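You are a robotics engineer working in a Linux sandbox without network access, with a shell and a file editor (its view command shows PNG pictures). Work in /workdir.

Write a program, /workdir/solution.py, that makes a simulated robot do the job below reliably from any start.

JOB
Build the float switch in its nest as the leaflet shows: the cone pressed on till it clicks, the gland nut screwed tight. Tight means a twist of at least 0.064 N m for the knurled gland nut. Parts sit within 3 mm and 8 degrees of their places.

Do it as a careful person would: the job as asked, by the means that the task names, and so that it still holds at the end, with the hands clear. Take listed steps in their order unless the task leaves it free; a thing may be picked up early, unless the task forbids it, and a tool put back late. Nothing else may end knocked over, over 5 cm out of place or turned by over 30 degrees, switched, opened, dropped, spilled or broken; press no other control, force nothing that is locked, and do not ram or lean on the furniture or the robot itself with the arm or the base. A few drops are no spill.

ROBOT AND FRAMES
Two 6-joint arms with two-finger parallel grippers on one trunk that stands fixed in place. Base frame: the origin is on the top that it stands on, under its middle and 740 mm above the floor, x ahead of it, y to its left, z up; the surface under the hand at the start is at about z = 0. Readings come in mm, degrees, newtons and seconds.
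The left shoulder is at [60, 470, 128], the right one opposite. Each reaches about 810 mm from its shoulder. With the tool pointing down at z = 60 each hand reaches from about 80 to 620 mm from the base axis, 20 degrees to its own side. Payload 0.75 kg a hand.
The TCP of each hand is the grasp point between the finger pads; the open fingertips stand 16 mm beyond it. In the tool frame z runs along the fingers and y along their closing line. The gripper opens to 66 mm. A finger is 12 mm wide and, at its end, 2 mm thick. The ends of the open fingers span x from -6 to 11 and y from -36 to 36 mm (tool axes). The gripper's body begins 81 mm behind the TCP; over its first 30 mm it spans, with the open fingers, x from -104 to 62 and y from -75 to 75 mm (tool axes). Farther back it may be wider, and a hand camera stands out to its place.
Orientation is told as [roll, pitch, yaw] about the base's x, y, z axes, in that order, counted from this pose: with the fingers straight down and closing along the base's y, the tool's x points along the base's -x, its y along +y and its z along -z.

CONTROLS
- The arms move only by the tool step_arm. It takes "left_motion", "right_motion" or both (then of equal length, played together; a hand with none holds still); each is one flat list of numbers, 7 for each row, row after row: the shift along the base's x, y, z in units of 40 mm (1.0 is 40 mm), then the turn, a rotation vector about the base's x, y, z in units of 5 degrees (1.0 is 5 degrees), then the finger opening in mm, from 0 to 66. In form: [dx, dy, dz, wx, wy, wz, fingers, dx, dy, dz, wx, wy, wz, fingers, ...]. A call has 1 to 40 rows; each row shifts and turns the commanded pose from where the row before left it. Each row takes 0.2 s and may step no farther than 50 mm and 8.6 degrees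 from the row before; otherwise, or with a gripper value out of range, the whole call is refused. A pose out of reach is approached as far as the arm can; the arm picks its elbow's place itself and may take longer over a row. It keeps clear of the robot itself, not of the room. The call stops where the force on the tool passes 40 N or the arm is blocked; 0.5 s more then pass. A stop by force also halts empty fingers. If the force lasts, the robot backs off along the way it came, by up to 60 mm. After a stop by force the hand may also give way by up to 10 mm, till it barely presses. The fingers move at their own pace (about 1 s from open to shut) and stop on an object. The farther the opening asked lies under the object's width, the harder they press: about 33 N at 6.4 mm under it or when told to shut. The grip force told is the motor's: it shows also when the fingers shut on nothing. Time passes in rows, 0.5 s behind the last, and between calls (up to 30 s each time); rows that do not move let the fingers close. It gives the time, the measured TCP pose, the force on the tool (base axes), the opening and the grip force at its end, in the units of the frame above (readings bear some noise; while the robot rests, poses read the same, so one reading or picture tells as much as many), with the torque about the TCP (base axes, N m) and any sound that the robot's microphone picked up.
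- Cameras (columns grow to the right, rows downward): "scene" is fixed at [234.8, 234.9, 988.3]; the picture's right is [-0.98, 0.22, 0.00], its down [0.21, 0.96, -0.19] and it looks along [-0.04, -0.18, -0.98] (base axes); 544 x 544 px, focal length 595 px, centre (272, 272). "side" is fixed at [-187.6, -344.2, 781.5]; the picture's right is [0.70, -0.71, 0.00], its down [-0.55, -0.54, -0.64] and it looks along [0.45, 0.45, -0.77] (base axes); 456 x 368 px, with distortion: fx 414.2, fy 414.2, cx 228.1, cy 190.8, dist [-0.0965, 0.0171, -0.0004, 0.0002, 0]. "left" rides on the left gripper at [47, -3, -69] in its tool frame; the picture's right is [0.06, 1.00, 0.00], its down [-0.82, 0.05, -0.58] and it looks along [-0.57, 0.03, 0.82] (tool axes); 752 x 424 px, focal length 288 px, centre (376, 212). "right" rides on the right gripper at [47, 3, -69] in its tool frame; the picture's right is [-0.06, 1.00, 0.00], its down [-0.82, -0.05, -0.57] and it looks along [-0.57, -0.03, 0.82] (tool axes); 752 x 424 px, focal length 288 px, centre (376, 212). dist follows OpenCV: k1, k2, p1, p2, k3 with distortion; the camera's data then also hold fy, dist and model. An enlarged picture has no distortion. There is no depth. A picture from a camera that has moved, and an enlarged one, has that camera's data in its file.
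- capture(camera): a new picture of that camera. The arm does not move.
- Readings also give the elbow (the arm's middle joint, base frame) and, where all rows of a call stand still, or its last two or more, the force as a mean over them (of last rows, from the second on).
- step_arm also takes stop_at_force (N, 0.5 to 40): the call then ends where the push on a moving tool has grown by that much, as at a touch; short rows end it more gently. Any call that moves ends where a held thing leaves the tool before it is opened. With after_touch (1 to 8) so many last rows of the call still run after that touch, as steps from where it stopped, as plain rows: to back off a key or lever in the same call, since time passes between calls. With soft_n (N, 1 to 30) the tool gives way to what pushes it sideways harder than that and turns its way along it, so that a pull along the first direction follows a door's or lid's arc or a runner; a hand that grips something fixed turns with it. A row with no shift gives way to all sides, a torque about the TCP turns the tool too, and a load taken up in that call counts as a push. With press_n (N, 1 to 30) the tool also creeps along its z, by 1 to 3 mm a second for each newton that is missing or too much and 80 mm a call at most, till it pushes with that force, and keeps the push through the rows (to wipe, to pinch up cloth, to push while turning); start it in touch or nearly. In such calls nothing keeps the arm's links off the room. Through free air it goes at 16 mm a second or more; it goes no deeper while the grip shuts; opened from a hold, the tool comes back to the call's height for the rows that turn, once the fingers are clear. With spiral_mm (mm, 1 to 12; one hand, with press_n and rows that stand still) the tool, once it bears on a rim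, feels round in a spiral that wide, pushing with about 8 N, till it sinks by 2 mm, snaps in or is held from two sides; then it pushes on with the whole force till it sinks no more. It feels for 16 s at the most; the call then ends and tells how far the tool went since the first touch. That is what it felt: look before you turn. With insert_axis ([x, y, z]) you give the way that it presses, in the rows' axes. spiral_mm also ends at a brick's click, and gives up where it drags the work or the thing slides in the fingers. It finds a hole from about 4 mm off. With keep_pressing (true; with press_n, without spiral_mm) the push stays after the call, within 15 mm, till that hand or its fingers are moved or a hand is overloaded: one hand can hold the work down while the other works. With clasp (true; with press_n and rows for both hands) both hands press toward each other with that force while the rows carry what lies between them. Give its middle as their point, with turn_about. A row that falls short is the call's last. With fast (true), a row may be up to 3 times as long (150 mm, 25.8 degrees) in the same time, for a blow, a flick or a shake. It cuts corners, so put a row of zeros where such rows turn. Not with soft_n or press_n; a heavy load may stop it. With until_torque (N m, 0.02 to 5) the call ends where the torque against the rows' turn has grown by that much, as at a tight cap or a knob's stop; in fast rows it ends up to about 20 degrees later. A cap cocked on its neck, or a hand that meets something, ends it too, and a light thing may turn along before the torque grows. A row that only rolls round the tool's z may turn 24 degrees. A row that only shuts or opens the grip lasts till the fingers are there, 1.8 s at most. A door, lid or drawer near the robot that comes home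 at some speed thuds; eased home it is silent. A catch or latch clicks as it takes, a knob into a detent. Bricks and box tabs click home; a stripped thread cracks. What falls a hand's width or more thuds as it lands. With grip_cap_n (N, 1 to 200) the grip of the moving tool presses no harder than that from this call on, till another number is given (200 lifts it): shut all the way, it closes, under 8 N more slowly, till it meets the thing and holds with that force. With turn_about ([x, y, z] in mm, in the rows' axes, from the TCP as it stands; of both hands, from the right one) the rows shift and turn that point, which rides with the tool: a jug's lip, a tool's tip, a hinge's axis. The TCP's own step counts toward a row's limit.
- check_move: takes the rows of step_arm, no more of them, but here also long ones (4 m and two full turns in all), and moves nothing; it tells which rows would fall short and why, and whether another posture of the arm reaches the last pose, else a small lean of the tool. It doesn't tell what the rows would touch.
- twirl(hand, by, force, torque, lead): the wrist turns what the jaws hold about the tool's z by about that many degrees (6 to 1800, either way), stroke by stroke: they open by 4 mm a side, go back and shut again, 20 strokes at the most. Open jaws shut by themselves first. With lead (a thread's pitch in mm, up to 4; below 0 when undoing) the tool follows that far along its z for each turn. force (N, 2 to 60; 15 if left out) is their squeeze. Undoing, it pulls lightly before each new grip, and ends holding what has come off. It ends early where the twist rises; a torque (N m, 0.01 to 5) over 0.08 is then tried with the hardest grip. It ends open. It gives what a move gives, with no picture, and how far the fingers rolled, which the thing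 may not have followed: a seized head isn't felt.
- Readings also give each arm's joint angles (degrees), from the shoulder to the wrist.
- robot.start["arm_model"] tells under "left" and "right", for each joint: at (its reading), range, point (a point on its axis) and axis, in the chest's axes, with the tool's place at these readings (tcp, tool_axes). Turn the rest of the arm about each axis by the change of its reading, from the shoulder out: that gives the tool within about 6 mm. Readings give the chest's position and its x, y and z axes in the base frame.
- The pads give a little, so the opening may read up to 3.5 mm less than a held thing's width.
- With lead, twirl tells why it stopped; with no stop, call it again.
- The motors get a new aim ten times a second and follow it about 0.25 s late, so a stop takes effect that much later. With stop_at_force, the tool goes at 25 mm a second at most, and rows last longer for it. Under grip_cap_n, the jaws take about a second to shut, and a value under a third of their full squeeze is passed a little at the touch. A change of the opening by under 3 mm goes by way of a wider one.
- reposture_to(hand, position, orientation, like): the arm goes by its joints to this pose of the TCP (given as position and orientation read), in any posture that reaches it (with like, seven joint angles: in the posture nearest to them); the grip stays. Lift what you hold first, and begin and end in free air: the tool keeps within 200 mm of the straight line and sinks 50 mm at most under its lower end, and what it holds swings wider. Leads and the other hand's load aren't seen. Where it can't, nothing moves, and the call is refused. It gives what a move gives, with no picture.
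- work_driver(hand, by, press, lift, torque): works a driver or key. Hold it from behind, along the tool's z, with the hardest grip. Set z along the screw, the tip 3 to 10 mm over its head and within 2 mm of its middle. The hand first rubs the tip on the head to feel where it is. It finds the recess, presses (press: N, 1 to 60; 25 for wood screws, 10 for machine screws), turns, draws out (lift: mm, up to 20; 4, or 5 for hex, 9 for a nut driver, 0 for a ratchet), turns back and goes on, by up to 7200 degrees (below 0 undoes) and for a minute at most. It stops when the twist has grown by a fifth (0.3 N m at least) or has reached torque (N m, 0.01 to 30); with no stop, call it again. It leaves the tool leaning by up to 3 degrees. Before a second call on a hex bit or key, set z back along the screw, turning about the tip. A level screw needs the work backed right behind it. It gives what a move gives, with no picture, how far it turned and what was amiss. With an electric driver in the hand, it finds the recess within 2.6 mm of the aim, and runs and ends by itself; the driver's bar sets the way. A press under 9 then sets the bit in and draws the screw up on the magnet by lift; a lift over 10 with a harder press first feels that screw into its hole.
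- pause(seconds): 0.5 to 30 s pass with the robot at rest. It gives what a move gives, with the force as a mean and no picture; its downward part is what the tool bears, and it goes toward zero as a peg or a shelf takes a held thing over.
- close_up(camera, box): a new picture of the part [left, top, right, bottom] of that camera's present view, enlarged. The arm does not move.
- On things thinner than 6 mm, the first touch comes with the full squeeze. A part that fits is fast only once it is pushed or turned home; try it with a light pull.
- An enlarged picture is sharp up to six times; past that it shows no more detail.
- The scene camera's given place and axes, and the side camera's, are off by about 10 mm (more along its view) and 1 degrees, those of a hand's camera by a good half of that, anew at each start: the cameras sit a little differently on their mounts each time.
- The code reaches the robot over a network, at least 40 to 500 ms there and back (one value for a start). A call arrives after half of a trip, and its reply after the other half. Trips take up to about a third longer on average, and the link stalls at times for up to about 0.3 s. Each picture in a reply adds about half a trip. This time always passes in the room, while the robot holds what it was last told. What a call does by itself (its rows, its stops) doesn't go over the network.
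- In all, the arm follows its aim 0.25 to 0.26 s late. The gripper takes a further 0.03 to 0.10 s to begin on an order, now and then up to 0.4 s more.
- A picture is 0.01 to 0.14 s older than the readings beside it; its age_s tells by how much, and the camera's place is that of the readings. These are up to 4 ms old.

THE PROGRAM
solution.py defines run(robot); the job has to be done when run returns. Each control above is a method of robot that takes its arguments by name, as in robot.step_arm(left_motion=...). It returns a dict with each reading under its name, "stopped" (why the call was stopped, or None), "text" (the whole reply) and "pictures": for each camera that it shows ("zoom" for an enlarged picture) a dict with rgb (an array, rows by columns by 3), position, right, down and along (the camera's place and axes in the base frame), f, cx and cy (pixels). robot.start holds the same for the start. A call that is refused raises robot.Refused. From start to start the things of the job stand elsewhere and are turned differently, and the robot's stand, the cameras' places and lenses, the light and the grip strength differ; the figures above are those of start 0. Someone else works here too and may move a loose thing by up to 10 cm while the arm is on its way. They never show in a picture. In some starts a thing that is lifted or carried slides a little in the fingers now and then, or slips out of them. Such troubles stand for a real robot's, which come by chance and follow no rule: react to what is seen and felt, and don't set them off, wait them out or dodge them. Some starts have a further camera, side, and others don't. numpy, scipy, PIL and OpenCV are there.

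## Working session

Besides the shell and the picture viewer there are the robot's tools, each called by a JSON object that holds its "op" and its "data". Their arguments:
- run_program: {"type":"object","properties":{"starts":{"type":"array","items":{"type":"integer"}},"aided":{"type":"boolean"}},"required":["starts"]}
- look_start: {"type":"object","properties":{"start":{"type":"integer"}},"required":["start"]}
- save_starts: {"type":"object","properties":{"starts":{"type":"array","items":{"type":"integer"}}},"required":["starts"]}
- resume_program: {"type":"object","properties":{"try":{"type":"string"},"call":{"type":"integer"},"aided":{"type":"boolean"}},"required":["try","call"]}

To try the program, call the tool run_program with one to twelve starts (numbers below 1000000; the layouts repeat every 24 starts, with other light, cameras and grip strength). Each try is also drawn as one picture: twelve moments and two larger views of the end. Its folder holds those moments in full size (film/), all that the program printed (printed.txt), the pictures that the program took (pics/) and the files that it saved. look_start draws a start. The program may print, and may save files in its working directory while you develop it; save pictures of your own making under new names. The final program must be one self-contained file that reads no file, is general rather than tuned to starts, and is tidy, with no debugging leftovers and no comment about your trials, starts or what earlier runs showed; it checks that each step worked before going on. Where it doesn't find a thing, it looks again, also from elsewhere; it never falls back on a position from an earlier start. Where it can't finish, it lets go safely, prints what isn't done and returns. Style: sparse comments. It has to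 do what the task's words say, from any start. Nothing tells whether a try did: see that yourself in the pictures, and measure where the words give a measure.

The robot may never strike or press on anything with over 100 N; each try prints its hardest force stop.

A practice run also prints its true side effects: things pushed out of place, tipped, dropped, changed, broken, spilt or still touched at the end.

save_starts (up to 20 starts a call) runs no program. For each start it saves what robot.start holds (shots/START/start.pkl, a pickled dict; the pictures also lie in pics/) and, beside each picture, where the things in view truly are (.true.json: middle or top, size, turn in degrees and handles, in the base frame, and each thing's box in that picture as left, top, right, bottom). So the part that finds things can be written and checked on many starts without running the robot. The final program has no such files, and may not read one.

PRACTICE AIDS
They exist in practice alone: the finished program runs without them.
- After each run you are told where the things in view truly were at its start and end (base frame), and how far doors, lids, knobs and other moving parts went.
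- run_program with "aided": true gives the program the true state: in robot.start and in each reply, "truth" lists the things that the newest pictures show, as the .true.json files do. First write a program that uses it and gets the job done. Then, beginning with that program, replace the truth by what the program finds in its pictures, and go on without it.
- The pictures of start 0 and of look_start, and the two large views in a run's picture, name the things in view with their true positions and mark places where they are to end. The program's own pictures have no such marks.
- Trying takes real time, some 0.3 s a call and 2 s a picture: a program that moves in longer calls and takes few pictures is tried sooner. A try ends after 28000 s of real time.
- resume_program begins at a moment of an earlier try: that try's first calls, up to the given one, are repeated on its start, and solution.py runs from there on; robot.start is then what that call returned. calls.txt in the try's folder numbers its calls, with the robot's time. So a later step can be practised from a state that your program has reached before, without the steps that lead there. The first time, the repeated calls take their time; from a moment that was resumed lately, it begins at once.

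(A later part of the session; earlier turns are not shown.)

{"op": "run_program", "data": {"starts": [2,5,19,7]}}

```text
start 2: the program ran to its end; ended at 428 s after 290 calls; force stops 0; side effects: none; picture: runs/033_start2/film.png
truly, at the start (base frame, mm): float cup middle [253.0, 269.0, 25.0], turned 128.0 degrees; ball guide middle [229.0, 423.0, 25.0], turned -123.0 degrees; steel ball middle [212.0, 292.0, 10.0], turned -10.0 degrees; microswitch carrier middle [272.0, 378.0, 13.0], turned -13.0 degrees; float gasket middle [130.0, 229.0, 4.0], turned 150.0 degrees; float cone middle [6.0, 195.0, 30.0], turned -67.0 degrees; knurled gland nut middle [103.0, 5.0, 11.0], turned -49.0 degrees; leaflet middle [362.0, -52.0, 133.0], turned -149.0 degrees; ball rest middle [332.0, 332.0, 6.0], turned -135.0 degrees
truly, at the end (base frame, mm): float cup middle [197.0, 127.0, 33.0], turned 100.0 degrees; ball guide middle [197.0, 127.0, 36.0], turned 179.0 degrees; steel ball middle [197.0, 127.0, 21.0], turned -24.0 degrees; microswitch carrier middle [197.0, 127.0, 66.0], turned -136.0 degrees; float gasket middle [197.0, 128.0, 46.0], turned 154.0 degrees; float cone middle [197.0, 127.0, 80.0], turned -44.0 degrees; knurled gland nut middle [197.0, 127.0, 111.0], turned -31.0 degrees; ball rest middle [332.0, 332.0, 6.0], turned -135.0 degrees
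Mishap: the gasket isn't where it was. Trying again.

start 5: the program ran to its end; ended at 699 s after 449 calls; force stops 0; side effects: none; picture: runs/033_start5/film.png
truly, at the start (base frame, mm): float cup middle [201.0, -73.0, 25.0], turned -37.0 degrees; ball guide middle [-119.0, -83.0, 25.0], turned 15.0 degrees; steel ball middle [47.0, -72.0, 10.0], turned 108.0 degrees; microswitch carrier middle [-28.0, -125.0, 13.0], turned -73.0 degrees; float gasket middle [359.0, 223.0, 4.0], turned 76.0 degrees; float cone middle [333.0, 82.0, 30.0], turned 162.0 degrees; knurled gland nut middle [227.0, 241.0, 11.0], turned 103.0 degrees; ball rest middle [21.0, -191.0, 6.0], turned 45.0 degrees; leaflet middle [-68.0, 210.0, 133.0], turned 41.0 degrees
truly, at the end (base frame, mm): float cup middle [156.0, 14.0, 33.0], turned -37.0 degrees; ball guide middle [157.0, 14.0, 36.0], turned -34.0 degrees; steel ball middle [157.0, 14.0, 21.0], turned 87.0 degrees; microswitch carrier middle [157.0, 14.0, 66.0], turned 39.0 degrees; float gasket middle [156.0, 14.0, 46.0], turned 84.0 degrees; float cone middle [156.0, 14.0, 80.0], turned 160.0 degrees; knurled gland nut middle [156.0, 14.0, 111.0], turned 139.0 degrees
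Mishap: the ball guide isn't where it was. Trying again.
Mishap: the left hand doesn't get to its place. Trying again.

start 19: the program ran to its end; ended at 430 s after 287 calls; force stops 0; side effects: none; picture: runs/033_start19/film.png
truly, at the start (base frame, mm): float cup middle [153.0, 262.0, 25.0], turned 130.0 degrees; ball guide middle [377.0, 226.0, 25.0], turned 151.0 degrees; steel ball middle [259.0, 285.0, 10.0], turned 78.0 degrees; microswitch carrier middle [195.0, 408.0, 13.0], turned -179.0 degrees; float gasket middle [74.0, 185.0, 4.0], turned 58.0 degrees; float cone middle [-24.0, 121.0, 30.0], turned -90.0 degrees; knurled gland nut middle [53.0, 84.0, 11.0], turned -19.0 degrees; ball rest middle [332.0, 403.0, 6.0], turned -135.0 degrees
truly, at the end (base frame, mm): float cup middle [198.0, 197.0, 33.0], turned 123.0 degrees; ball guide middle [198.0, 197.0, 36.0], turned 123.0 degrees; steel ball middle [198.0, 197.0, 21.0], turned 47.0 degrees; microswitch carrier middle [198.0, 198.0, 66.0], turned -136.0 degrees; float gasket middle [198.0, 197.0, 46.0], turned 75.0 degrees; float cone middle [198.0, 197.0, 80.0], turned -62.0 degrees; knurled gland nut middle [198.0, 197.0, 111.0], turned 2.0 degrees; ball rest middle [332.0, 403.0, 6.0], turned -135.0 degrees

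start 7: the program ran to its end; ended at 511 s after 359 calls; force stops 0; side effects: none; picture: runs/033_start7/film.png
truly, at the start (base frame, mm): float cup middle [308.0, -248.0, 25.0], turned -166.0 degrees; ball guide middle [137.0, 45.0, 25.0], turned -167.0 degrees; steel ball middle [215.0, -286.0, 10.0], turned -104.0 degrees; microswitch carrier middle [-16.0, -316.0, 13.0], turned 111.0 degrees; float gasket middle [251.0, -1.0, 4.0], turned -81.0 degrees; float cone middle [75.0, -166.0, 30.0], turned -118.0 degrees; knurled gland nut middle [71.0, 42.0, 11.0], turned 81.0 degrees; ball rest middle [150.0, -320.0, 6.0], turned 90.0 degrees
truly, at the end (base frame, mm): float cup middle [100.0, -80.0, 33.0], turned 143.0 degrees; ball guide middle [100.0, -80.0, 36.0], turned 174.0 degrees; steel ball middle [99.0, -80.0, 21.0], turned -173.0 degrees; microswitch carrier middle [99.0, -80.0, 66.0], turned -132.0 degrees; float gasket middle [100.0, -80.0, 46.0], turned -62.0 degrees; float cone middle [100.0, -80.0, 80.0], turned -168.0 degrees; knurled gland nut middle [100.0, -80.0, 111.0], turned 21.0 degrees; ball rest middle [150.0, -320.0, 6.0], turned 90.0 degrees
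```

```bash
cd /workdir; ls runs | tail -20; cat dev/lg.sh; cat dev/nt.sh; wc -l dev/[a-h]_*.py
```

```text
022_start23
022_start4
023_start23
023_start4
024_start23
025_start11
025_start15
025_start20
025_start4
026_start20
027_start15
028_start15
029_start15
030_start15
031_start15
032_start15
033_start19
033_start2
033_start5
033_start7
#!/bin/bash
# lg.sh RUN : condensed log
cut -c1-200 /workdir/runs/$1/log.txt | grep -v "^settle\|^landmark\|^   \[\|^travel\|^set_fingers\|^bear\|twist\|^add\|^turn_nut\|^line_up\|^fit_in(.*None\|^pick.*True\|^inspect.*True\|^== (left\|^== (right"
#!/bin/bash
# nt.sh RUN : the nut phase with the truth
sed -n '/^== ()/,$p' /workdir/runs/$1/log.txt | grep -v "^settle\|^   \[\|^landmark\|>>" | awk '/^       T/{t=$0; next} {print $0 " |" t; t=""}' | sed 's/  */ /g; s/lag \[[^]]*\]//; s/carrier z[^ ]* y[^ ]* t[^ ]*//; s/cone z[^ ]* y[^ ]* t[^ ]*//; s/\.0 / /g' | grep -v "^set_fingers(3\|^bear(0)\|^roll(-\|^travel" | cut -c1-150
  210 dev/a_geom.py
   49 dev/b_models.py
  263 dev/c_fit.py
  166 dev/d_room.py
  157 dev/e_arm.py
   80 dev/f_calibrate.py
  273 dev/g_bench.py
  491 dev/h_job.py
 1689 total
```

```bash
cd /workdir; cat dev/h_job.py
```

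```text
# ---------------------------------------------------------------- the job

YAWS = np.arange(36) * 10 * DEG
LEANS = np.array([0, 12, -12, 24, -24, 34, -34]) * DEG
PITCH = 1.5
FREE_TURN = 2135 * DEG  # the nut runs this far down the stub before it bears
SNUG, TIGHT = 0.075, 0.11  # N m
CREEP = 6 * DEG  # the float turns along by about this much while the nut is screwed on


def grip_pose(name, place, yaw, lean):
    tips = PARTS[name].tips + 4 * abs(math.sin(lean))
    return pointing_down(place.p + UP * tips, yaw, lean) @ Pose((0 if name == "nut" else -1.5, 0, -16))


class Job:
    def __init__(self, robot):
        self.bench = Bench(robot)
        self.practised, self.tried, self.done = set(), [], []
        self.arm = self.bench.arms["left"]
        self.carried = None
        self.turned = 0.0
        self.steps = [("finding the parts", self.begin), ("clearing the nest", self.clear_nest),
                      *((f"fitting the {part.title}", partial(self.add, name)) for name, part in PARTS.items()),
                      ("tightening the gland nut", self.tighten)]

    # -- getting to know the bench

    def begin(self):
        bench = self.bench
        bench.sight_mast()
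        bench.sight_leaflet()
        for arm in bench.arms.values():
            bench.sight_fingers(arm, bench.pictures[arm.side])
        bench.survey(["nest", *PARTS])
        if bench.missing("nest"):
            raise Failed("the nest isn't to be seen")

    def take(self, arm):
        """Gives the bench to one arm. Tells whether that arm knew its way already."""
        self.arm, known = arm, arm.side in self.practised
        self.bench.park(self.bench.other(arm))
        if not known:
            self.practise(arm)
        return known

    def practise(self, arm):
        """Looks at the nest from three sides, which shows the errors of this arm's joints and camera."""
        bench, taken, seen = self.bench, [], 0
        for far in (140, 105, 105, 170, 130, 200):
            poses = [pointing_down(bench.place("nest").p + UP * 10, yaw, lean) @ Pose((-5, 0, -far))
                     for yaw in YAWS for lean in LEANS]
            stances = np.array([arm.linkage.stance(pose) for pose in poses])
            clear = bench.room(arm).clearance(stances)
            novelty = np.min([abs(wrap(stances[:, 3] - s[3])) + 2 * abs(stances[:, 4] - s[4]) for s in taken] or [0], 0)
            merit = np.minimum(clear, 35 if seen else 60) + 12 * np.minimum(novelty, 2) - 20 * abs(stances[:, 4])
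            k = np.argmax(np.where(clear > 15, merit, clear - 100))
            if clear[k] < 10:
                continue
            bench.travel(arm, poses[k], comfort=50 if seen else 70)
            if not taken:
                bench.sight_fingers(arm)
            taken.append(stances[k])
            seen += bool(bench.sight(arm.side, "nest", 3))
            if seen == 3:
                self.practised.add(arm.side)
                bench.sight_leaflet()
                return
        raise Failed(f"the {arm.side} hand's camera doesn't make out the nest")

    # -- choosing a grip

    def clearances(self, arm, name, poses, rises, without):
        """The least clearance of each pose on its way straight up."""
        room = self.bench.room(arm, PARTS[name].opening, (None, None), without, alone=True)
        stances = np.array([arm.linkage.stance(pose) for pose in poses])
        return np.min([room.clearance(stances + [0, 0, rise, 0, 0]) for rise in rises], 0)

    def pick_clearances(self, arm, name, place, lean):
        poses = [grip_pose(name, place, yaw, lean) for yaw in YAWS]
        if name not in self.bench.built:
            return self.clearances(arm, name, poses, (0, 12, 25, 50), [name])
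        off_centre = place.p - self.bench.place("nest").p
        beside = np.array([36 - 5 * abs(off_centre[:2] @ pose.R[:2, 1]) for pose in poses])
        return np.minimum(self.clearances(arm, name, poses, (0, 12, 25, 50), ["nest", *self.bench.built]), beside)

    def seat(self, name):
        return self.bench.place("nest") @ upright(UP * PARTS[name].seat, CREEP)

    def hover(self, name):
        """How far over its seat a part clears what is built."""
        return max([20] + [PARTS[n].seat + PARTS[n].height for n in self.done]) + 20 - PARTS[name].seat

    def fit_clearances(self, arm, name, poses):
        rise = self.hover(name)
        return self.clearances(arm, name, poses, (0, rise / 2, rise), ["nest", *self.bench.built])

    def sweep(self, arm):
        """The widest run of rolls, first and last, in which a hand can turn the nut."""
        rolls = np.arange(155, -156, -10) * DEG
        bearing = arm.linkage.stance(self.seat("nut"))[0]
        poses = [grip_pose("nut", self.seat("nut"), bearing + roll, 0) for roll in rolls]
        runs, count = ndimage.label(self.fit_clearances(arm, "nut", poses) > 12)
        rolls = max([rolls[:1]] + [rolls[runs == k + 1] for k in range(count)], key=len)
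        return rolls[0], rolls[-1]

    def choose(self, name, place, to_fit=True):
        """The grip (arm, yaw, lean) that leaves most room at the part and at the nest, and that room."""
        options = []
        for arm in self.bench.arms.values():
            for lean in LEANS[:1 if to_fit and name in ("cone", "nut") else None]:
                room = pick = self.pick_clearances(arm, name, place, lean)
                if to_fit and pick.max() > -50:
                    there = self.fit_clearances(arm, name, [grip_pose(name, self.seat(name), y, lean) for y in YAWS])
                    steps = round((self.seat(name).yaw - place.yaw) / (10 * DEG))
                    turned = np.maximum(np.roll(there, -steps), np.roll(there, 18 - steps))
                    room = np.minimum(pick, turned if name == "carrier" else there.max())
                merit = np.minimum(room, 30) + 0.05 * pick - 30 * abs(lean) + 2 * (arm.side in self.practised)
                for tried in self.tried:
                    if tried[0] is arm:
                        merit = merit - 12 * np.exp(-(wrap(YAWS - tried[1]) / 0.6) ** 2)
                k = np.argmax(merit)
                options.append((merit[k], room[k], (arm, YAWS[k], lean)))
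        _, room, grip = max(options, key=lambda option: option[0])
        return grip, room

    # -- picking up and setting down

    def pick(self, name, to_fit=True):
        """Picks a part up. Tells whether the grip will also do at the nest."""
        bench, part = self.bench, PARTS[name]
        while True:
            if bench.missing(name):
                bench.survey([name])
            if bench.missing(name):
                raise Failed(f"the {part.title} isn't to be seen")
            planned = bench.place(name)
            (arm, yaw, lean), room = self.choose(name, planned, to_fit)
            if to_fit and room < 6:
                return self.pick(name, False)
            if room < 0:
                raise Failed(f"no hand gets at the {part.title}")
            if self.take(arm):
                break
        self.tried.append((arm, yaw))
        arm.opening = part.opening
        over = part.height - part.tips
        bench.travel(arm, grip_pose(name, planned, yaw, lean).shifted(UP * max(over + 28, 62 - part.tips)))
        place = self.look_at(arm, name, 20)
        if norm((place.p - planned.p)[:2]) > 20:
            raise Failed(f"the {part.title} has been moved")
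        arm.settle(grip_pose(name, place, yaw, lean).shifted(UP * (over + 7)), 2.0, slop=3)
        place = self.look_at(arm, name, 4)
        goal = grip_pose(name, place, yaw, lean)
        arm.settle(goal.shifted(UP * (over + 4)), 1.2, slop=6)
        arm.straight(goal.shifted(UP), 6)
        arm.settle(goal, 0.9)
        arm.set_fingers(0)
        hold = arm.pose.inv() @ upright(place.p, place.yaw)
        arm.held, arm.hold = name, hold.shifted([0, -hold(UP * part.tips)[1], 0])
        bench.loose.pop(name, None)
        bench.built.pop(name, None)
        self.check_hold(arm)
        arm.straight(arm.pose.shifted(UP * 25), 8)
        self.check_hold(arm)
        return to_fit

    def look_at(self, arm, name, margin):
        place = self.bench.sight(arm.side, name, margin)
        if not place:
            self.bench.loose.pop(name, None)
            raise Failed(f"the {PARTS[name].title} isn't where it was")
        return place

    def check_hold(self, arm):
        part = PARTS[arm.held]
        if not part.width - 5 < arm.gap < part.width + 2:
            arm.held = None
            raise Failed(f"the {part.title} isn't in the fingers")

    def feel_hold(self, arm, view=None):
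        """Measures how the part lies in the fingers."""
        name, part = arm.held, PARTS[arm.held]
        self.check_hold(arm)
        if name == "ball":
            return
        view = view or self.bench.view(arm.side, (arm.pose @ arm.hold)(cube(UP * part.height / 2, part.radius + 15)))
        tool, seen = arm.pose, view.camera
        hiders = [(solids, tool.inv() @ pose) for solids, pose in self.bench.hiders(arm.side, name, tool.p)]
        view.camera = tool.inv() @ seen
        found = refit(view, SHAPES[name], arm.hold, [1.5, 0.7, 1.5, 0.008, 0.012, 0.02], [5, 1, 5, 0.015, 0.12, 0.06], hiders)
        view.camera = seen
        if found.support > 0.3:
            arm.hold = found.pose

    def let_go(self, arm):
        part = PARTS[arm.held]
        arm.set_fingers(part.width + 4.5)
        arm.held = None
        arm.straight(arm.pose.shifted(UP * (part.height - part.tips + 20)), 6)

    def set_down(self, arm):
        """Stands the held part on the mat, where it can be picked up for the nest."""
        bench, name, options = self.bench, arm.held, []
        self.feel_hold(arm)
        for spot in bench.free_spots(PARTS[name].radius + 15):
            poses = [upright(spot, yaw) @ arm.hold.inv() for yaw in YAWS]
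            clear = np.minimum(self.clearances(arm, name, poses, (0, 25, 50), []), 40)
            if clear.max() > 5:
                rolls = np.array([arm.linkage.stance(pose)[3] for pose in poses])
                yaw = YAWS[np.argmax(clear - abs(rolls - arm.stance[3]))]
                options.append((min(clear.max(), self.choose(name, upright(spot, yaw))[1]), upright(spot, yaw)))
                if options[-1][0] > 25 - len(options) / 3:
                    break
        if not options:
            raise Failed(f"there is no room to set the {PARTS[name].title} down")
        place = max(options, key=lambda option: option[0])[1]
        bench.travel(arm, place.shifted(UP * 25) @ arm.hold.inv())
        self.feel_hold(arm)
        arm.settle(place.shifted(UP * 5) @ arm.hold.inv(), 3.0, slop=4)
        arm.straight(place.shifted(-UP * 1.5) @ arm.hold.inv(), 2)
        self.check_hold(arm)
        felt = Fit(upright((arm.pose @ arm.hold).p * [1, 1, 0], place.yaw), information=np.diag([0.3, 0.3, 0, 0, 0, 300]))
        bench.enter(arm.side, name, bench.calibration.camera(arm.side), felt, True)
        self.let_go(arm)
        self.look_at(arm, name, 12)

    # -- fitting

    def landmark(self, arm, view, name, target):
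        """Gives a part's seat as this arm sees it, going by the nearest thing under it that shows well."""
        bench = self.bench
        shift = target.p - self.seat(name).p
        for mark in (n for n in dict.fromkeys([PARTS[name].onto, "cup", "nest"]) if n == "nest" or n in self.done):
            place = bench.place(mark)
            found = fit(view, SHAPES[mark], place.shifted(shift), [2.5, 2.5, 0.9, 0.005, 0.005, 0.01],
                        bench.hiders(arm.side, mark, place.p), 80)
            if found.support > 0.35 and found.count > 60:
                level = min(PARTS[name].mouth - place.p[2], 20 if mark == "nest" else PARTS[mark].height)
                x, y, _ = found.pose(UP * level)
                return Pose((x, y, PARTS[name].seat + 0.85 * (found.pose.p - place.p)[2]), target.R)

    def take_aim(self, arm, target):
        """Looks at the held part and at what it goes into."""
        name, part = arm.held, PARTS[arm.held]
        foot = (arm.pose @ arm.hold).p
        around = np.vstack([cube(foot + UP * part.height / 2, np.array([part.radius + 6] * 2 + [part.height / 2])),
                            cube(target.p * [1, 1, 0] + UP * 15, np.array([50, 50, 8]))])
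        view = self.bench.view(arm.side, around)
        self.feel_hold(arm, view)
        target = self.landmark(arm, view, name, target)
        if not target:
            raise Failed(f"the seat of the {part.title} doesn't show")
        return target

    def bring(self, arm):
        """Carries the held part over its seat. Gives the seat's pose."""
        name, seat = arm.held, self.seat(arm.held)
        yaws = seat.yaw + np.array([0, math.pi]) if name == "carrier" else YAWS
        poses = [upright(seat.p, yaw) @ arm.hold.inv() for yaw in yaws]
        rolls = np.array([arm.linkage.stance(pose)[3] for pose in poses])
        clear = self.fit_clearances(arm, name, poses)
        if clear.max() < 2:
            raise Failed(f"this grip on the {PARTS[name].title} won't do at the nest")
        merit = np.minimum(clear, 45) - 2 * abs(rolls - arm.stance[3]) - 100 * (clear < 2)
        target = upright(seat.p, yaws[np.argmax(merit)])
        self.bench.travel(arm, target.shifted(UP * self.hover(name)) @ arm.hold.inv())
        return self.take_aim(arm, target)

    def line_up(self, arm, target):
        """Holds the part just over the mouth of its seat, upright and centred."""
        name, part = arm.held, PARTS[arm.held]
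        above = UP * (part.mouth - part.seat + 3.5)
        if self.hover(name) > above[2] + 15:
            arm.settle(target.shifted(UP * self.hover(name)) @ arm.hold.inv(), 1.5, arm.hold.p, 4)
        for tolerance in (1.0, 0.5, 0.5):
            arm.settle(target.shifted(above) @ arm.hold.inv(), tolerance, arm.hold.p, 2)
            before = target.p - arm.hold.p
            target = self.take_aim(arm, target)
            if norm(target.p - arm.hold.p - before) < 1.5:
                break
        arm.settle(target.shifted(above) @ arm.hold.inv(), 0.8 if name == "ball" else 0.45, arm.hold.p, 2.5)
        return target

    def insert(self, arm, target):
        """Lowers the part into its seat. Tells whether it got there."""
        name, part = arm.held, PARTS[arm.held]
        end = {"ball": part.mouth - 2, "carrier": part.seat + 1.5, "nut": part.mouth - 1}.get(name, part.seat) - part.seat

        def short():
            return (arm.pose @ arm.hold).p[2] - target.p[2] - end

        mouth = target.shifted(UP * (part.mouth - part.seat - 1.5))
        for _ in range(4):
            arm.nudge(mouth.p - (arm.pose @ arm.hold).p, 1.5)
            miss = mouth.p - (arm.pose @ arm.hold).p
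            if norm(miss[:2]) < 1.0 and miss[2] > -0.8:
                break
        if name != "ball":
            arm.straight(target.shifted(UP * (end - 1)) @ arm.hold.inv(), 2.5)
        for force in {"ball": (), "cone": (12, 22), "nut": (4,)}.get(name, (3, 8)):
            if arm.heard if name == "cone" else short() < 1.0:
                break
            arm.bear(force)
        if arm.strain.any():
            arm.bear(0)
        self.feel_hold(arm)
        return arm.heard if name == "cone" else short() < 2.8

    def fit_in(self, arm):
        name, part = arm.held, PARTS[arm.held]
        self.carried, arm.heard = name, False
        target = self.bring(arm)
        for _ in range(3):
            target = self.line_up(arm, target)
            if self.insert(arm, target):
                break
            arm.straight(target.shifted(UP * (part.mouth - part.seat + 6)) @ arm.hold.inv(), 4)
            target = self.take_aim(arm, target)
        else:
            raise Failed(f"the {part.title} doesn't go home")
        self.let_go(arm)
        if not self.inspect(arm, name):
            raise Failed(f"the {part.title} doesn't sit in its place")

    def overlook(self, arm, name):
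        """Takes the hand's camera over a part's seat, and then over it from other sides. Gives the pictures."""
        part, taken = PARTS[name], []
        top = self.bench.place("nest").p + UP * max(part.seat + part.height, part.mouth)
        poses = [pointing_down(top, yaw) @ Pose((-24, 0, -62)) for yaw in YAWS]
        stances = np.array([arm.linkage.stance(pose) for pose in poses])
        for _ in range(3):
            clear = self.bench.room(arm).clearance(stances)
            wish = np.min([abs(stances[:, 3] - roll) for roll in taken], 0) if taken else -abs(stances[:, 3] - arm.stance[3])
            k = np.argmax(np.where(clear > 20, np.minimum(wish, 1.5), clear - 100))
            taken.append(stances[k, 3])
            self.bench.travel(arm, poses[k])
            yield self.bench.view(arm.side, cube(top / [1, 1, 2], np.array([50, 50, top[2] / 2])))

    def inspect(self, arm, name):
        """Tells whether a part sits in its place. One that lies askew there is noted as such."""
        bench, part = self.bench, PARTS[name]
        for view in self.overlook(arm, name):
            bench.built[name] = due = upright(UP * (part.seat + (self.nut_rise() if name == "nut" else 0)), CREEP)
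            place = bench.place(name)
            seat = self.landmark(arm, view, name, self.seat(name))
            del bench.built[name]
            if not seat:
                continue
            place = place.shifted(seat.p - self.seat(name).p)
            if name == "ball":
                ring = np.array([(math.cos(a), math.sin(a), 0) for a in YAWS])
                inner, rim = (np.median(view.sample(view.project(place.p + points)[None])[..., 1])
                              for points in (ring * 3 + UP * 19, ring * 12 + UP * (part.mouth - part.seat)))
                found = Fit(place, float(inner > 0.3 * rim))
            else:
                found = refit(view, SHAPES[name], place, [1, 1, 1.2, 0.01, 0.01, 0.05], [3, 3, 6, 0.08, 0.08, 0.1],
                              bench.hiders(arm.side, name, place.p))
            if found.support > 0.33:
                home = norm(found.pose.p - place.p) < 2.8 and tilt_of(found.pose.R) < 6 * DEG
                square = name != "carrier" or abs(wrap(found.pose.yaw - place.yaw, math.pi)) < 3.5 * DEG
                if home and square and (name != "cone" or arm.heard):
                    bench.built[name] = due
                    return True
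                bench.built[name] = due @ place.inv() @ found.pose
        return False

    # -- the nut

    def nut_rise(self):
        return PITCH * max(FREE_TURN - self.turned, 0) / (2 * math.pi)

    def grip_nut(self, arm, seat, aside=0.0):
        """Grips the nut with the hand rolled back as far as there is room."""
        first = self.sweep(arm)[0]
        if first - arm.stance[3] > 5 * DEG:
            arm.roll(arm.stance[3] - first)
        goal = grip_pose("nut", seat.shifted(UP * self.nut_rise()), arm.linkage.stance(seat)[0] + first, 0)
        arm.settle(goal @ Pose((0, aside, 0)), 1.0)
        arm.set_fingers(0)
        if abs(arm.gap - PARTS["nut"].width + 1) > 3:
            raise Failed("the gland nut isn't in the fingers")

    def turn_nut(self, arm, angle, pace, torque):
        """Tells whether the torque stopped the turn. The push holds the float; a harder one would slide the fingers."""
        before = arm.stance[3]
        arm.bear(0.28 * arm.squeeze)
        free = arm.roll(max(min(angle, before - self.sweep(arm)[1]), 3 * DEG), pace, until_torque=torque)
        self.turned += before - arm.stance[3]
        return not free

    def free_nut(self, arm):
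        arm.bear(0)
        arm.set_fingers(PARTS["nut"].opening)

    def run_down(self, arm, seat):
        stalls = 0
        while self.turned < FREE_TURN - 8 * DEG and stalls < 2:
            self.grip_nut(arm, seat)
            stalls = stalls + 1 if self.turn_nut(arm, FREE_TURN - self.turned, 21 * DEG, SNUG) else 0
            self.free_nut(arm)

    def pull_tight(self, arm, seat):
        """Turns in small steps till the twist has shown twice. Gripped off centre, the float leans and holds best."""
        signs = 0
        for _ in range(8):
            self.grip_nut(arm, seat, 5.5)
            lowest = arm.pose.p[2] - 3.5
            for _ in range(8):
                signs += self.turn_nut(arm, 6.5 * DEG, 3.3 * DEG, TIGHT) or arm.twist > TIGHT + 0.025
                if signs == 2 or arm.pose.p[2] < lowest:
                    break
            self.free_nut(arm)
            if signs == 2:
                return
        raise Failed("the gland nut doesn't get tight")

    def tighten(self):
        bench = self.bench
        arm = max(bench.arms.values(), key=lambda a: np.subtract(*self.sweep(a)) * (1.6 if a is self.arm else 1))
        self.take(arm)
        arm.opening = PARTS["nut"].opening
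        yaw = arm.linkage.stance(self.seat("nut"))[0] + self.sweep(arm)[0]
        above = grip_pose("nut", self.seat("nut").shifted(UP * (self.nut_rise() + 30)), yaw, 0)
        bench.travel(arm, above)
        seat = self.landmark(arm, bench.view(arm.side, cube(above.p * [1, 1, 0.4], 55)), "nut", self.seat("nut"))
        if not seat:
            raise Failed("the cone doesn't show")
        arm.settle(grip_pose("nut", seat.shifted(UP * (self.nut_rise() + 18)), yaw, 0), 1.2, slop=4)
        self.run_down(arm, seat)
        self.pull_tight(arm, seat)
        arm.straight(arm.pose.shifted(UP * 35), 6)
        if self.nut_rise() > 0.7 or not self.inspect(arm, "nut"):
            raise Failed("the gland nut binds before it is down on the cone")

    # -- the steps

    def back_off(self):
        """After a mishap: lifts the hand clear, and sets down what it holds."""
        arm = self.arm
        if not arm.held:
            arm.set_fingers(max(arm.opening, min(arm.gap + 8, 66)))
        if arm.pose.p[2] < 150:
            arm.straight(arm.pose.shifted(UP * min(160 - arm.pose.p[2], 50)), 6)
        if arm.held:
            self.set_down(arm)

    def attempt(self, step):
        """Does a step, and after a mishap does it again."""
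        self.tried = []
        for again in range(5):
            try:
                if again:
                    self.back_off()
                return step()
            except Failed as mishap:
                print(f"Mishap: {mishap}. Trying again.")
        self.back_off()
        step()

    def clear_nest(self):
        if "ball" in self.bench.built:
            self.pick("ball", False)
            self.set_down(self.arm)

    def add(self, name):
        if not (self.carried == name and self.bench.missing(name) and self.inspect(self.arm, name)):
            self.carried = None
            if not self.pick(name):
                self.set_down(self.arm)
                self.pick(name)
            self.fit_in(self.arm)
        self.done.append(name)

    def run(self):
        while self.steps:
            try:
                self.attempt(self.steps[0][1])
            except (Failed, self.bench.robot.Refused) as mishap:
                print(f"Giving up: {mishap}. Not done: {', '.join(title for title, _ in self.steps)}.")
                break
            self.steps.pop(0)
        for withdraw in (self.back_off, partial(self.bench.park, self.arm)):
            try:
                withdraw()
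            except (Failed, self.bench.robot.Refused) as mishap:
                print(f"The hand isn't clear: {mishap}.")


def run(robot):
    Job(robot).run()
```

```bash
cd /workdir; cat dev/g_bench.py; cat dev/e_arm.py
```

```text
# ---------------------------------------------------------------- the bench: looking at it and moving over it

def cube(middle, half):
    return middle + half * np.array([(x, y, z) for x in (-1, 1) for y in (-1, 1) for z in (-1, 1)], float)


class Bench:
    PARKINGS = (0, 35, -35, 60)

    def __init__(self, robot):
        self.robot = robot
        self.arms = {side: Arm(robot, side) for side in ("left", "right")}
        self.pictures = robot.start["pictures"]
        self.calibration = Calibration(self.arms.values(), self.pictures)
        self.gains, self.loose, self.built = {}, {}, {}
        self.fixed = [(0, 0, 50, 45), (0, 0, 45, 60), (0, 0, 35, 100)]
        for arm in self.arms.values():
            x, y, _ = arm.linkage.shoulder
            self.fixed += [(x, y, 108, 25), (x, y, 80, 170), (x - 120, y, 85, 85)]
        self.overview = self.pictures["scene"]
        self.leaflet = None

    # -- what stands where

    def place(self, name):
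        if name in self.built:
            return self.calibration.place("nest") @ self.built[name]
        return self.calibration.place(self.loose.get(name, name))

    def missing(self, name):
        return name not in {*self.loose, *self.built, *(arm.held for arm in self.arms.values())}

    def posts(self, without=()):
        posts = []
        for name in {*self.loose, *self.built} - {*without}:
            x, y, z = self.place(name).p
            sizes = {"nest": [(74, 10), (37, 20)], "rest": [(31, 14)]}.get(name) or [PARTS[name][1:3]]
            posts += [(x, y, radius, z + height) for radius, height in sizes]
        return posts

    def hand_balls(self, arm, gap=None, load=None):
        balls = hand_balls(arm.opening if gap is None else gap)
        name, hold = load or (arm.held, arm.hold)
        if name:
            part = PARTS[name]
            size = min(part.radius, part.height / 2 + 2, 15)
            ring = [(part.radius - size) * np.array([math.cos(a), math.sin(a)]) for a in np.arange(8) * math.pi / 4]
            centres = hold([(*xy, z) for xy in ring for z in (size - 2, part.height / 2)])
            balls = np.vstack([balls, np.column_stack([centres, np.full(len(centres), size)])])
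        return balls

    def arm_balls(self, arm):
        return arm.linkage.balls(arm.stance[None], self.hand_balls(arm))[0][0]

    def other(self, arm):
        return self.arms["left" if arm.side == "right" else "right"]

    def room(self, arm, gap=None, load=None, without=(), alone=False):
        other = np.zeros((0, 4)) if alone else self.arm_balls(self.other(arm))
        return Room(arm.linkage, self.hand_balls(arm, gap, load), self.fixed, self.posts(without), self.leaflet, other)

    # -- moving

    def travel(self, arm, goal, without=(), comfort=50):
        room = self.room(arm, without=without)
        start, end = arm.stance, arm.linkage.stance(goal)
        corners, clear = room.route(start, end, comfort)
        if clear < min(4, room.clearance([start, end]).min() - 3):
            raise Failed(f"there is no clear way for the {arm.side} arm")
        if not arm.glide(arm.path(corners, goal)):
            raise Failed(f"the {arm.side} arm was stopped on its way")

    def park(self, arm, inward=0):
        """Folds an arm up beside the bench, out of the cameras' and the other arm's way."""
        bearing = -math.copysign(DEG, arm.linkage.shoulder[1]) * inward
        stances = np.array([(bearing + b * DEG, radius, z, roll * DEG, 0) for b in (0, -15, 15, -30, 30)
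                            for radius, z in ((250, 280), (250, 340)) for roll in (0, -90, 90)])
        merit = np.minimum(self.room(arm, alone=True).clearance(stances), 70) - 0.5 * np.arange(len(stances))
        goal = arm.linkage.pose(stances[np.argmax(merit)])
        if norm(goal.p - arm.pose.p) > 30:
            self.travel(arm, goal, comfort=70)

    # -- looking

    def view_of(self, eye, picture):
        view = View(picture, self.calibration.camera(eye), self.gains.get(eye))
        self.gains[eye] = view.gain
        return view

    def view(self, eye, around=None):
        """A new picture; enlarged round some points, if they are given."""
        if around is not None:
            whole = self.view_of(eye, self.pictures[eye])
            uv = np.clip(whole.project(around), 0, whole.size)
            share = max(*np.ptp(uv, axis=0) / whole.size, 0.2 if eye == "scene" else 0.36)
        if around is None or share > 0.85:
            reply = self.robot.capture(camera=eye)
            picture = self.pictures[eye] = reply["pictures"][eye]
            self.gains.pop(eye, None)
        else:
            half = whole.size * share / 2
            middle = np.clip((uv.min(0) + uv.max(0)) / 2, half, whole.size - half)
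            reply = self.robot.close_up(camera=eye, box=[int(v) for v in (*middle - half, *middle + half)])
            picture = reply["pictures"]["zoom"]
        if eye in self.arms:
            self.arms[eye].read_pose(View.told_camera(picture) @ self.calibration.told[eye].inv())
        return self.view_of(eye, picture)

    def hiders(self, eye, name, near):
        """The known things that may stand between a camera and the named thing."""
        things = [(SHAPES[n], self.place(n)) for n in {*self.loose, *self.built, "mast"} - {name, "rest"}
                  if norm(self.place(n).p - near) < 130]
        if eye in self.arms:
            arm = self.arms[eye]
            things.append((fingers(arm.gap), arm.pose))
            if arm.held and arm.held != name:
                things.append((SHAPES[arm.held], arm.pose @ arm.hold))
        return things

    def blind(self, eye, view):
        """Marks where a picture shows the robot or the leaflet."""
        mask = np.zeros(view.image.shape[:2], np.uint8)
        foot, axis, radius = POLE
        balls = [(*foot + axis * t, radius) for t in range(-60, 600, 12)]
        balls += [(x, y, z, 0.9 * r) for x, y, r, h in self.fixed for z in (h / 4, h * 0.6)]
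        balls += [ball for arm in self.arms.values() if arm.side != eye for ball in self.arm_balls(arm) + [0, 0, 0, 12]]
        for *centre, radius in balls:
            if view.camera.inv()(centre)[2] > radius:
                cv2.circle(mask, [int(v) for v in view.project(centre)], int(radius * view.scale(centre)), 1, -1)
        corners = [self.leaflet(leaflet_face(np.linspace(-214, 214, 12), np.linspace(-8, 310, 12)))]
        corners.append(self.leaflet(LEAFLET.corners))
        outlines = [np.vstack(corners)]
        if eye in self.arms:
            outlines += [self.arms[eye].pose(solid.corners) for solid in fingers(self.arms[eye].gap)]
        for points in outlines:
            points = points[view.camera.inv()(points)[:, 2] > 5]
            if len(points) > 2:
                cv2.fillConvexPoly(mask, cv2.convexHull(view.project(points).astype(np.int32)), 1)
        return mask

    def identify(self, eye, view, name, guess, doubt):
        """Fits a thing near a guess; gives nothing unless it shows clearly."""
        hiders = self.hiders(eye, name, guess.p)
        pose, score = locate(view, SHAPES[name], guess, min(2.5 * doubt[:2].max() + 6, 70), hiders)
        if score < 0.25:
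            return None
        spread = np.r_[2 + doubt[2] / 2, 2 + doubt[2] / 2, doubt[2:] + [0.3, 0.003, 0.003, 0]]
        yaws = [0]
        if name in ("nest", "carrier", "rest"):
            spread[5] = max(spread[5], 0.03) if doubt[5] < 0.2 else 0.15
            yaws = [0] if doubt[5] < 0.2 else np.arange(0, math.pi, math.pi / 8)
        found = max((fit(view, SHAPES[name], pose.moved(np.r_[np.zeros(5), yaw]), spread, hiders, 80) for yaw in yaws),
                    key=lambda f: f.support)
        return found if found.support * score > 0.15 and found.count >= 20 else None

    def enter(self, eye, name, camera, found, anew):
        if anew:
            self.loose[name] = name if name == "nest" else (name, len(self.calibration.sightings))
        self.calibration.note(eye, self.loose[name], camera, found)

    def sight(self, eye, name, margin):
        """Looks at a loose thing where it is thought to be, learns from that, and gives its pose as seen."""
        if name in self.built:
            nest = self.sight(eye, "nest", 3)
            return nest and upright(nest.p, nest.yaw) @ self.built[name]
        guess, doubt = self.place(name), self.calibration.doubt(eye, self.loose[name])
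        size = (75, 75, 12) if name == "nest" else (PARTS[name].radius,) * 2 + (PARTS[name].height / 2,)
        view = self.view(eye, cube(guess.p + UP * size[2], np.array(size) + margin + 2 * doubt[:3]))
        found = self.identify(eye, view, name, guess, doubt + [margin / 3, margin / 3, 0, 0, 0, 0])
        if found:
            moved = name != "nest" and norm((found.pose.p - guess.p)[:2] / doubt[:2]) > 5
            self.enter(eye, name, view.camera, found, moved)
            return self.calibration.camera(eye) @ view.camera.inv() @ found.pose

    def sight_fingers(self, arm, picture=None):
        if picture is None:
            view = self.view(arm.side, arm.pose(cube(np.array([2, 0, 0]), np.array([12, arm.gap / 2 + 8, 18]))))
        else:
            view = self.view_of(arm.side, picture)
        view.camera = self.calibration.mount(arm.side)
        slot = self.calibration.slots[arm.side]
        spread = np.sqrt(np.diag(self.calibration.covariance)[slot]) + np.array([0.5] * 3 + [0.002] * 3)
        found = fit(view, fingers(arm.gap), Pose(), spread, tries=200)
        if found.support > 0.45:
            self.calibration.note(arm.side, "fingers", view.camera, found)
        return found.support > 0.45

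    def sight_mast(self):
        doubt = self.calibration.doubt("scene", "mast")
        view = self.view("scene", cube(UP * 20, 70 + 1.5 * doubt[0]))
        top = [([Lathe("black", [(0, 46), (44, 46), (36, 100), (0, 100)])], Pose())]
        guesses = [Pose((x, y, 0)) for x in np.arange(-2, 3) * doubt[0] for y in np.arange(-2, 3) * doubt[1]]
        found = max((fit(view, SHAPES["mast"], guess, [8, 8, 3, 0.01, 0.01, 0.01], [(s, guess) for s, _ in top])
                     for guess in guesses), key=lambda f: f.support)
        if found.support > 0.35:
            self.calibration.note("scene", "mast", view.camera, found)

    def sight_leaflet(self):
        self.leaflet, score = find_leaflet(self.view_of("scene", self.overview))
        if score < 0.3:
            self.leaflet = Pose((0, 0, -1000))

    def sight_nest_floor(self, eye):
        """The ball shows bright on the nest's dark floor, if it lies there."""
        nest = self.place("nest")
        view = self.view(eye, cube(nest.p + UP * 15, 40))
        grid = np.stack(np.meshgrid(*[np.arange(-48, 49) / 2] * 2, [21.5]), -1)[:, :, 0]
        light = view.sample(view.project(nest(grid)))[..., 1]
        radius = np.hypot(grid[..., 0], grid[..., 1])
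        bright = ramp(light / np.median(light[radius < 24]), 1.3, 1.8) * (radius < 24)
        disc = (radius[33:-33, 33:-33] < 7.5).astype(float)
        score = cv2.filter2D(bright.astype(float), -1, disc / disc.sum()) * (radius < 16)
        if score.max() > 0.3:
            self.built["ball"] = Pose(grid[score > 0.93 * score.max()].mean(0) * [1, 1, 0] + UP * 8)

    def search(self, eye):
        """Looks for the missing things in one wide picture, and makes sure of each in an enlarged one."""
        view = self.view(eye)
        if eye == "scene":
            self.overview = self.pictures[eye]
        blind = self.blind(eye, view)
        for name in BLOBS:
            if name == "ball" and self.missing(name) and "nest" in self.loose and not self.built:
                self.sight_nest_floor(eye)
            if not self.missing(name):
                continue
            taken = np.array(self.posts()).reshape(-1, 4) * [1, 1, 0.7, 1]
            view.camera = self.calibration.camera(eye)
            looks = 0
            for spot, _ in blobs(view, *BLOBS[name], blind):
                if (np.hypot(*(taken[:, :2] - spot[:2]).T) < taken[:, 2]).any():
                    continue
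                close = self.view(eye, cube(spot + UP * BLOBS[name][1], 1.2 * BLOBS[name][3] + 20))
                doubt = np.array([3, 3, 3, 0.01, 0.01, 1.0]) * ([1] * 6 if eye == "scene" else [2.5, 2.5, 2, 3, 3, 1])
                rivals = ("cup", "cone") if name in ("cup", "cone") else (name,)
                fits = [(self.identify(eye, close, n, Pose(spot), doubt), n) for n in rivals]
                found, seen = max(fits, key=lambda f: f[0].support if f[0] else 0)
                if found and self.missing(seen):
                    self.enter(eye, seen, close.camera, found, True)
                taken, looks = np.vstack([taken, [*spot[:2], 12, 0]]), looks + 1
                if not self.missing(name) or looks == 4:
                    break

    def lookouts(self):
        """Names cameras to search with: the one above, with the arms out of its way, then the hands' over the bench."""
        for inward in self.PARKINGS:
            for arm in sorted(self.arms.values(), key=lambda a: self.room(a).clearance(a.stance)[0]):
                self.park(arm, inward)
            yield "scene"
        for arm in self.arms.values():
            self.park(self.other(arm))
            for bearing, radius in ((25, 330), (55, 250), (55, 420), (85, 400), (85, 250), (115, 380)):
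                bearing = -math.copysign(bearing * DEG, arm.linkage.shoulder[1])
                stances = np.array([(bearing, radius, z, roll * DEG, 0) for z in (230, 300) for roll in (0, -60, 60)])
                clear = self.room(arm).clearance(stances)
                if clear.max() > 40:
                    self.travel(arm, arm.linkage.pose(stances[np.argmax(clear > 40)]), comfort=70)
                    yield arm.side

    def survey(self, names):
        for eye in self.lookouts():
            self.search(eye)
            if not any(map(self.missing, names)):
                return

    def free_spots(self, radius):
        """Places where the mat lies bare, those near the nest first."""
        view = self.view_of("scene", self.overview)
        spots = np.stack(np.meshgrid(np.arange(-100, 450, 25), np.arange(-400, 401, 25), [0.0]), -1).reshape(-1, 3)
        uv = view.project(spots[:, None] + radius * np.array([(x, y, 0) for x in (-1, 0, 1) for y in (-1, 0, 1)]))
        bare = ((likeness("mat", view.sample(uv)) > 0.5) & view.within(uv)).all(1)
        apart = post_distance(np.column_stack([spots, spots[:, 2]]), self.posts() + self.fixed) > radius + 10
        return sorted(spots[bare & apart], key=lambda spot: norm(spot - self.place("nest").p))
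# ---------------------------------------------------------------- moving an arm

class Arm:
    """Drives one arm in true poses: its joints' zero offsets, their play and their softness are made up for."""
    STIFFNESS = np.array([43, 265, 227, 10, 37, 10.4])

    def __init__(self, robot, side):
        self.robot, self.side = robot, side
        self.linkage = Linkage(robot.start["arm_model"][side], np.array(robot.start["chest position"]))
        self.offsets, self.slack, self.strain = np.zeros((3, 6))
        self.opening, self.level = 66.0, 0.0
        self.held, self.hold, self.heard = None, None, False
        self.read(robot.start)
        self.command = Pose(self.told.p, DOWN if norm(unturn(self.told.R @ DOWN)) < 3 * DEG else self.told.R)

    def read_pose(self, told):
        self.told, self.q = told, self.linkage.joints(told)

    def read(self, reply):
        R = Rotation.from_euler("xyz", reply[self.side + "_orientation"], degrees=True).as_matrix() @ DOWN
        self.read_pose(Pose(reply[self.side + "_position"], R))
        self.gap, self.force = reply[self.side + "_finger_gap"], np.array(reply[self.side + "_force"])
        self.twist, self.squeeze = reply[self.side + "_moment"][2], reply[self.side + "_gripper_force"]
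        return reply

    @property
    def pose(self):
        return self.linkage.chain(self.q + self.offsets)[0]

    @property
    def stance(self):
        return self.linkage.stance(self.pose)

    @property
    def lag(self):
        return wrap(self.linkage.joints(self.command) - self.q)

    def play(self, q):
        radius = self.linkage.upper * math.cos(q[1]) + self.linkage.fore * math.cos(q[1] - q[2])
        return np.array([0.11, radius / 440, 0.35, 0.1, 0.15, 0.1]) * DEG

    def rows_to(self, orders):
        """The rows that lead the joints' commands through orders, each with the command that it leaves."""
        rows, last = [], self.command
        for order in orders:
            aim = self.linkage.chain(order)[0]
            step = last.to(aim)
            rolls = norm(step[:3]) < 0.3 and norm(np.cross(step[3:], aim.R[:, 2])) < 0.1 * DEG
            count = math.ceil(max(norm(step[:3]) / 48, norm(step[3:]) / (22 if rolls else 8.4) / DEG, 1e-6))
            rows += [[*step[:3] / 40 / count, *step[3:] / (5 * DEG) / count, self.opening]] * count
            last = aim
        return rows

    def send(self, rows, **options):
        for k in range(0, len(rows), 40):
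            sag = self.lag - self.slack - self.strain
            motion = [float(v) for row in rows[k:k + 40] for v in row]
            reply = self.read(self.robot.step_arm(**{self.side + "_motion": motion}, **options))
            self.heard |= "snap" in reply["text"] or "click" in reply["text"]
            line = [self.command]
            for row in rows[k:k + 40]:
                step = np.array(row[:6]) * np.repeat([40, 5 * DEG], 3)
                line += [line[-1].moved(step * (n + 1) / 8) for n in range(8)] if reply["stopped"] else [line[-1].moved(step)]
            if not reply["stopped"]:
                self.command = line[-1]
                continue
            # A stop leaves the command where the tool is, or on the rows' line as far along as the tool got.
            nearest = min(line, key=lambda pose: norm(pose.to(self.told) * np.repeat([1, 100], 3)))
            self.command = nearest if "row's line" in reply["text"] else self.told
            self.slack, self.strain = self.lag - sag, np.zeros(6)
            return False
        return True

    def still(self, count):
        return [[0] * 6 + [self.opening]] * count

    def steer(self, goals, **options):
        """Moves the joints through goals, given as their readings."""
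        orders, q, sag = [], self.q, self.lag - self.slack
        for goal in goals:
            goal = q + wrap(goal - q)
            self.slack = np.where(np.abs(goal - q) > 0.02 * DEG, np.sign(goal - q) * self.play(goal), self.slack)
            orders.append(goal + sag + self.slack)
            q = goal
        return self.send(self.rows_to(orders) + self.still(1), **options)

    def glide(self, poses, **options):
        return self.steer([self.linkage.joints(pose) - self.offsets for pose in poses], **options)

    def straight(self, goal, pace=10.0, **options):
        """Moves in a line, by pace mm a row at most."""
        start = self.pose
        step = start.to(goal)
        count = math.ceil(max(norm(step[:3]) / pace, norm(step[3:]) / (6 * DEG), 1e-6))
        return self.glide([start.moved(step * (k + 1) / count) for k in range(count)], **options)

    def jacobian(self):
        tool, axes, places = self.linkage.chain(self.q + self.offsets)
        return np.hstack([np.cross(axes, tool.p - places), axes]).T

    def nudge(self, shift, pace=10.0, joints=(0, 1, 2)):
        """Shifts the tool a little while the wrist, which moves in jerks, keeps still."""
        change, rows = np.zeros(6), slice(len(joints))
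        change[list(joints)] = np.linalg.solve(self.jacobian()[rows][:, joints], shift[rows])
        count = math.ceil(norm(shift) / pace + 1e-6)
        return self.steer([self.q + change * (k + 1) / count for k in range(count)])

    def path(self, corners, goal):
        """Poses a row apart along corner stances, slow at each corner, from the present pose to goal."""
        stances = []
        for a, b in zip(corners, corners[1:]):
            d = np.abs(b - a)
            twist = math.hypot(b[0] + b[3] - a[0] - a[3], 2 * d[4])
            span = max(math.hypot(d[0] * max(a[1], b[1]), *d[1:3]) / 34, twist / (7.5 * DEG))
            count = math.ceil(span + 2.5)
            speeds = np.minimum(np.minimum(np.arange(count), np.arange(count)[::-1]) + 0.7, 3)
            stances += list(a + np.outer(np.cumsum(speeds) / speeds.sum(), b - a))
        first, final = self.linkage.pose(corners[0]).to(self.pose), self.linkage.pose(corners[-1]).to(goal)
        shares = (np.arange(len(stances)) + 1) / len(stances)
        return [self.linkage.pose(s).moved((1 - t) * first + t * final) for s, t in zip(stances, shares)]

    def settle(self, goal, tolerance, at=(0, 0, 0), slop=1.5):
        """Closes in on goal with the point at (in the tool's frame). It may end too low by slop."""
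        for attempt in range(7):
            miss, twist = goal(at) - self.pose(at), norm(self.pose.to(goal)[3:])
            level = -1.0 < miss[2] < slop
            if norm(miss) > 6 or twist > (1.0 + 0.2 * attempt) * DEG:
                self.straight(goal)
            elif norm(miss[:2]) > tolerance or not level:
                self.nudge(miss, joints=(0, 2) if level else (0, 1, 2))
            else:
                return
        if norm(goal(at) - self.pose(at)) > 5:
            raise Failed(f"the {self.side} hand doesn't get to its place")

    def bear(self, force):
        """Sets the downward push (N) of a tool that rests on something, and takes the twist off its wrist."""
        J, play = self.jacobian(), self.play(self.q)
        strain, slack = J[2] * -force / 1000 / self.STIFFNESS, np.clip(self.slack, -play, play)
        slack[1:3] = (np.sign(strain) * play)[1:3]
        sunk = self.level - self.pose.p[2] if self.strain.any() else 0
        change = strain + slack - self.strain - self.slack - np.linalg.solve(J, np.eye(6)[2] * sunk)
        change[5] = -self.lag[5]
        self.strain, self.slack, self.level = strain, slack, self.pose.p[2]
        return self.shift(change, math.ceil(norm(J[:3] @ change) / 5 + 1e-6))

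    def roll(self, angle, pace=21 * DEG, **options):
        return self.shift(np.eye(6)[5] * angle, math.ceil(abs(angle) / pace), **options)

    def shift(self, change, count, **options):
        """Changes the joints' commands in count rows."""
        order = self.q + self.lag
        return self.send(self.rows_to([order + change * (k + 1) / count for k in range(count)]) + self.still(1), **options)

    def set_fingers(self, opening):
        self.opening = opening
        self.send(self.still(2))
```

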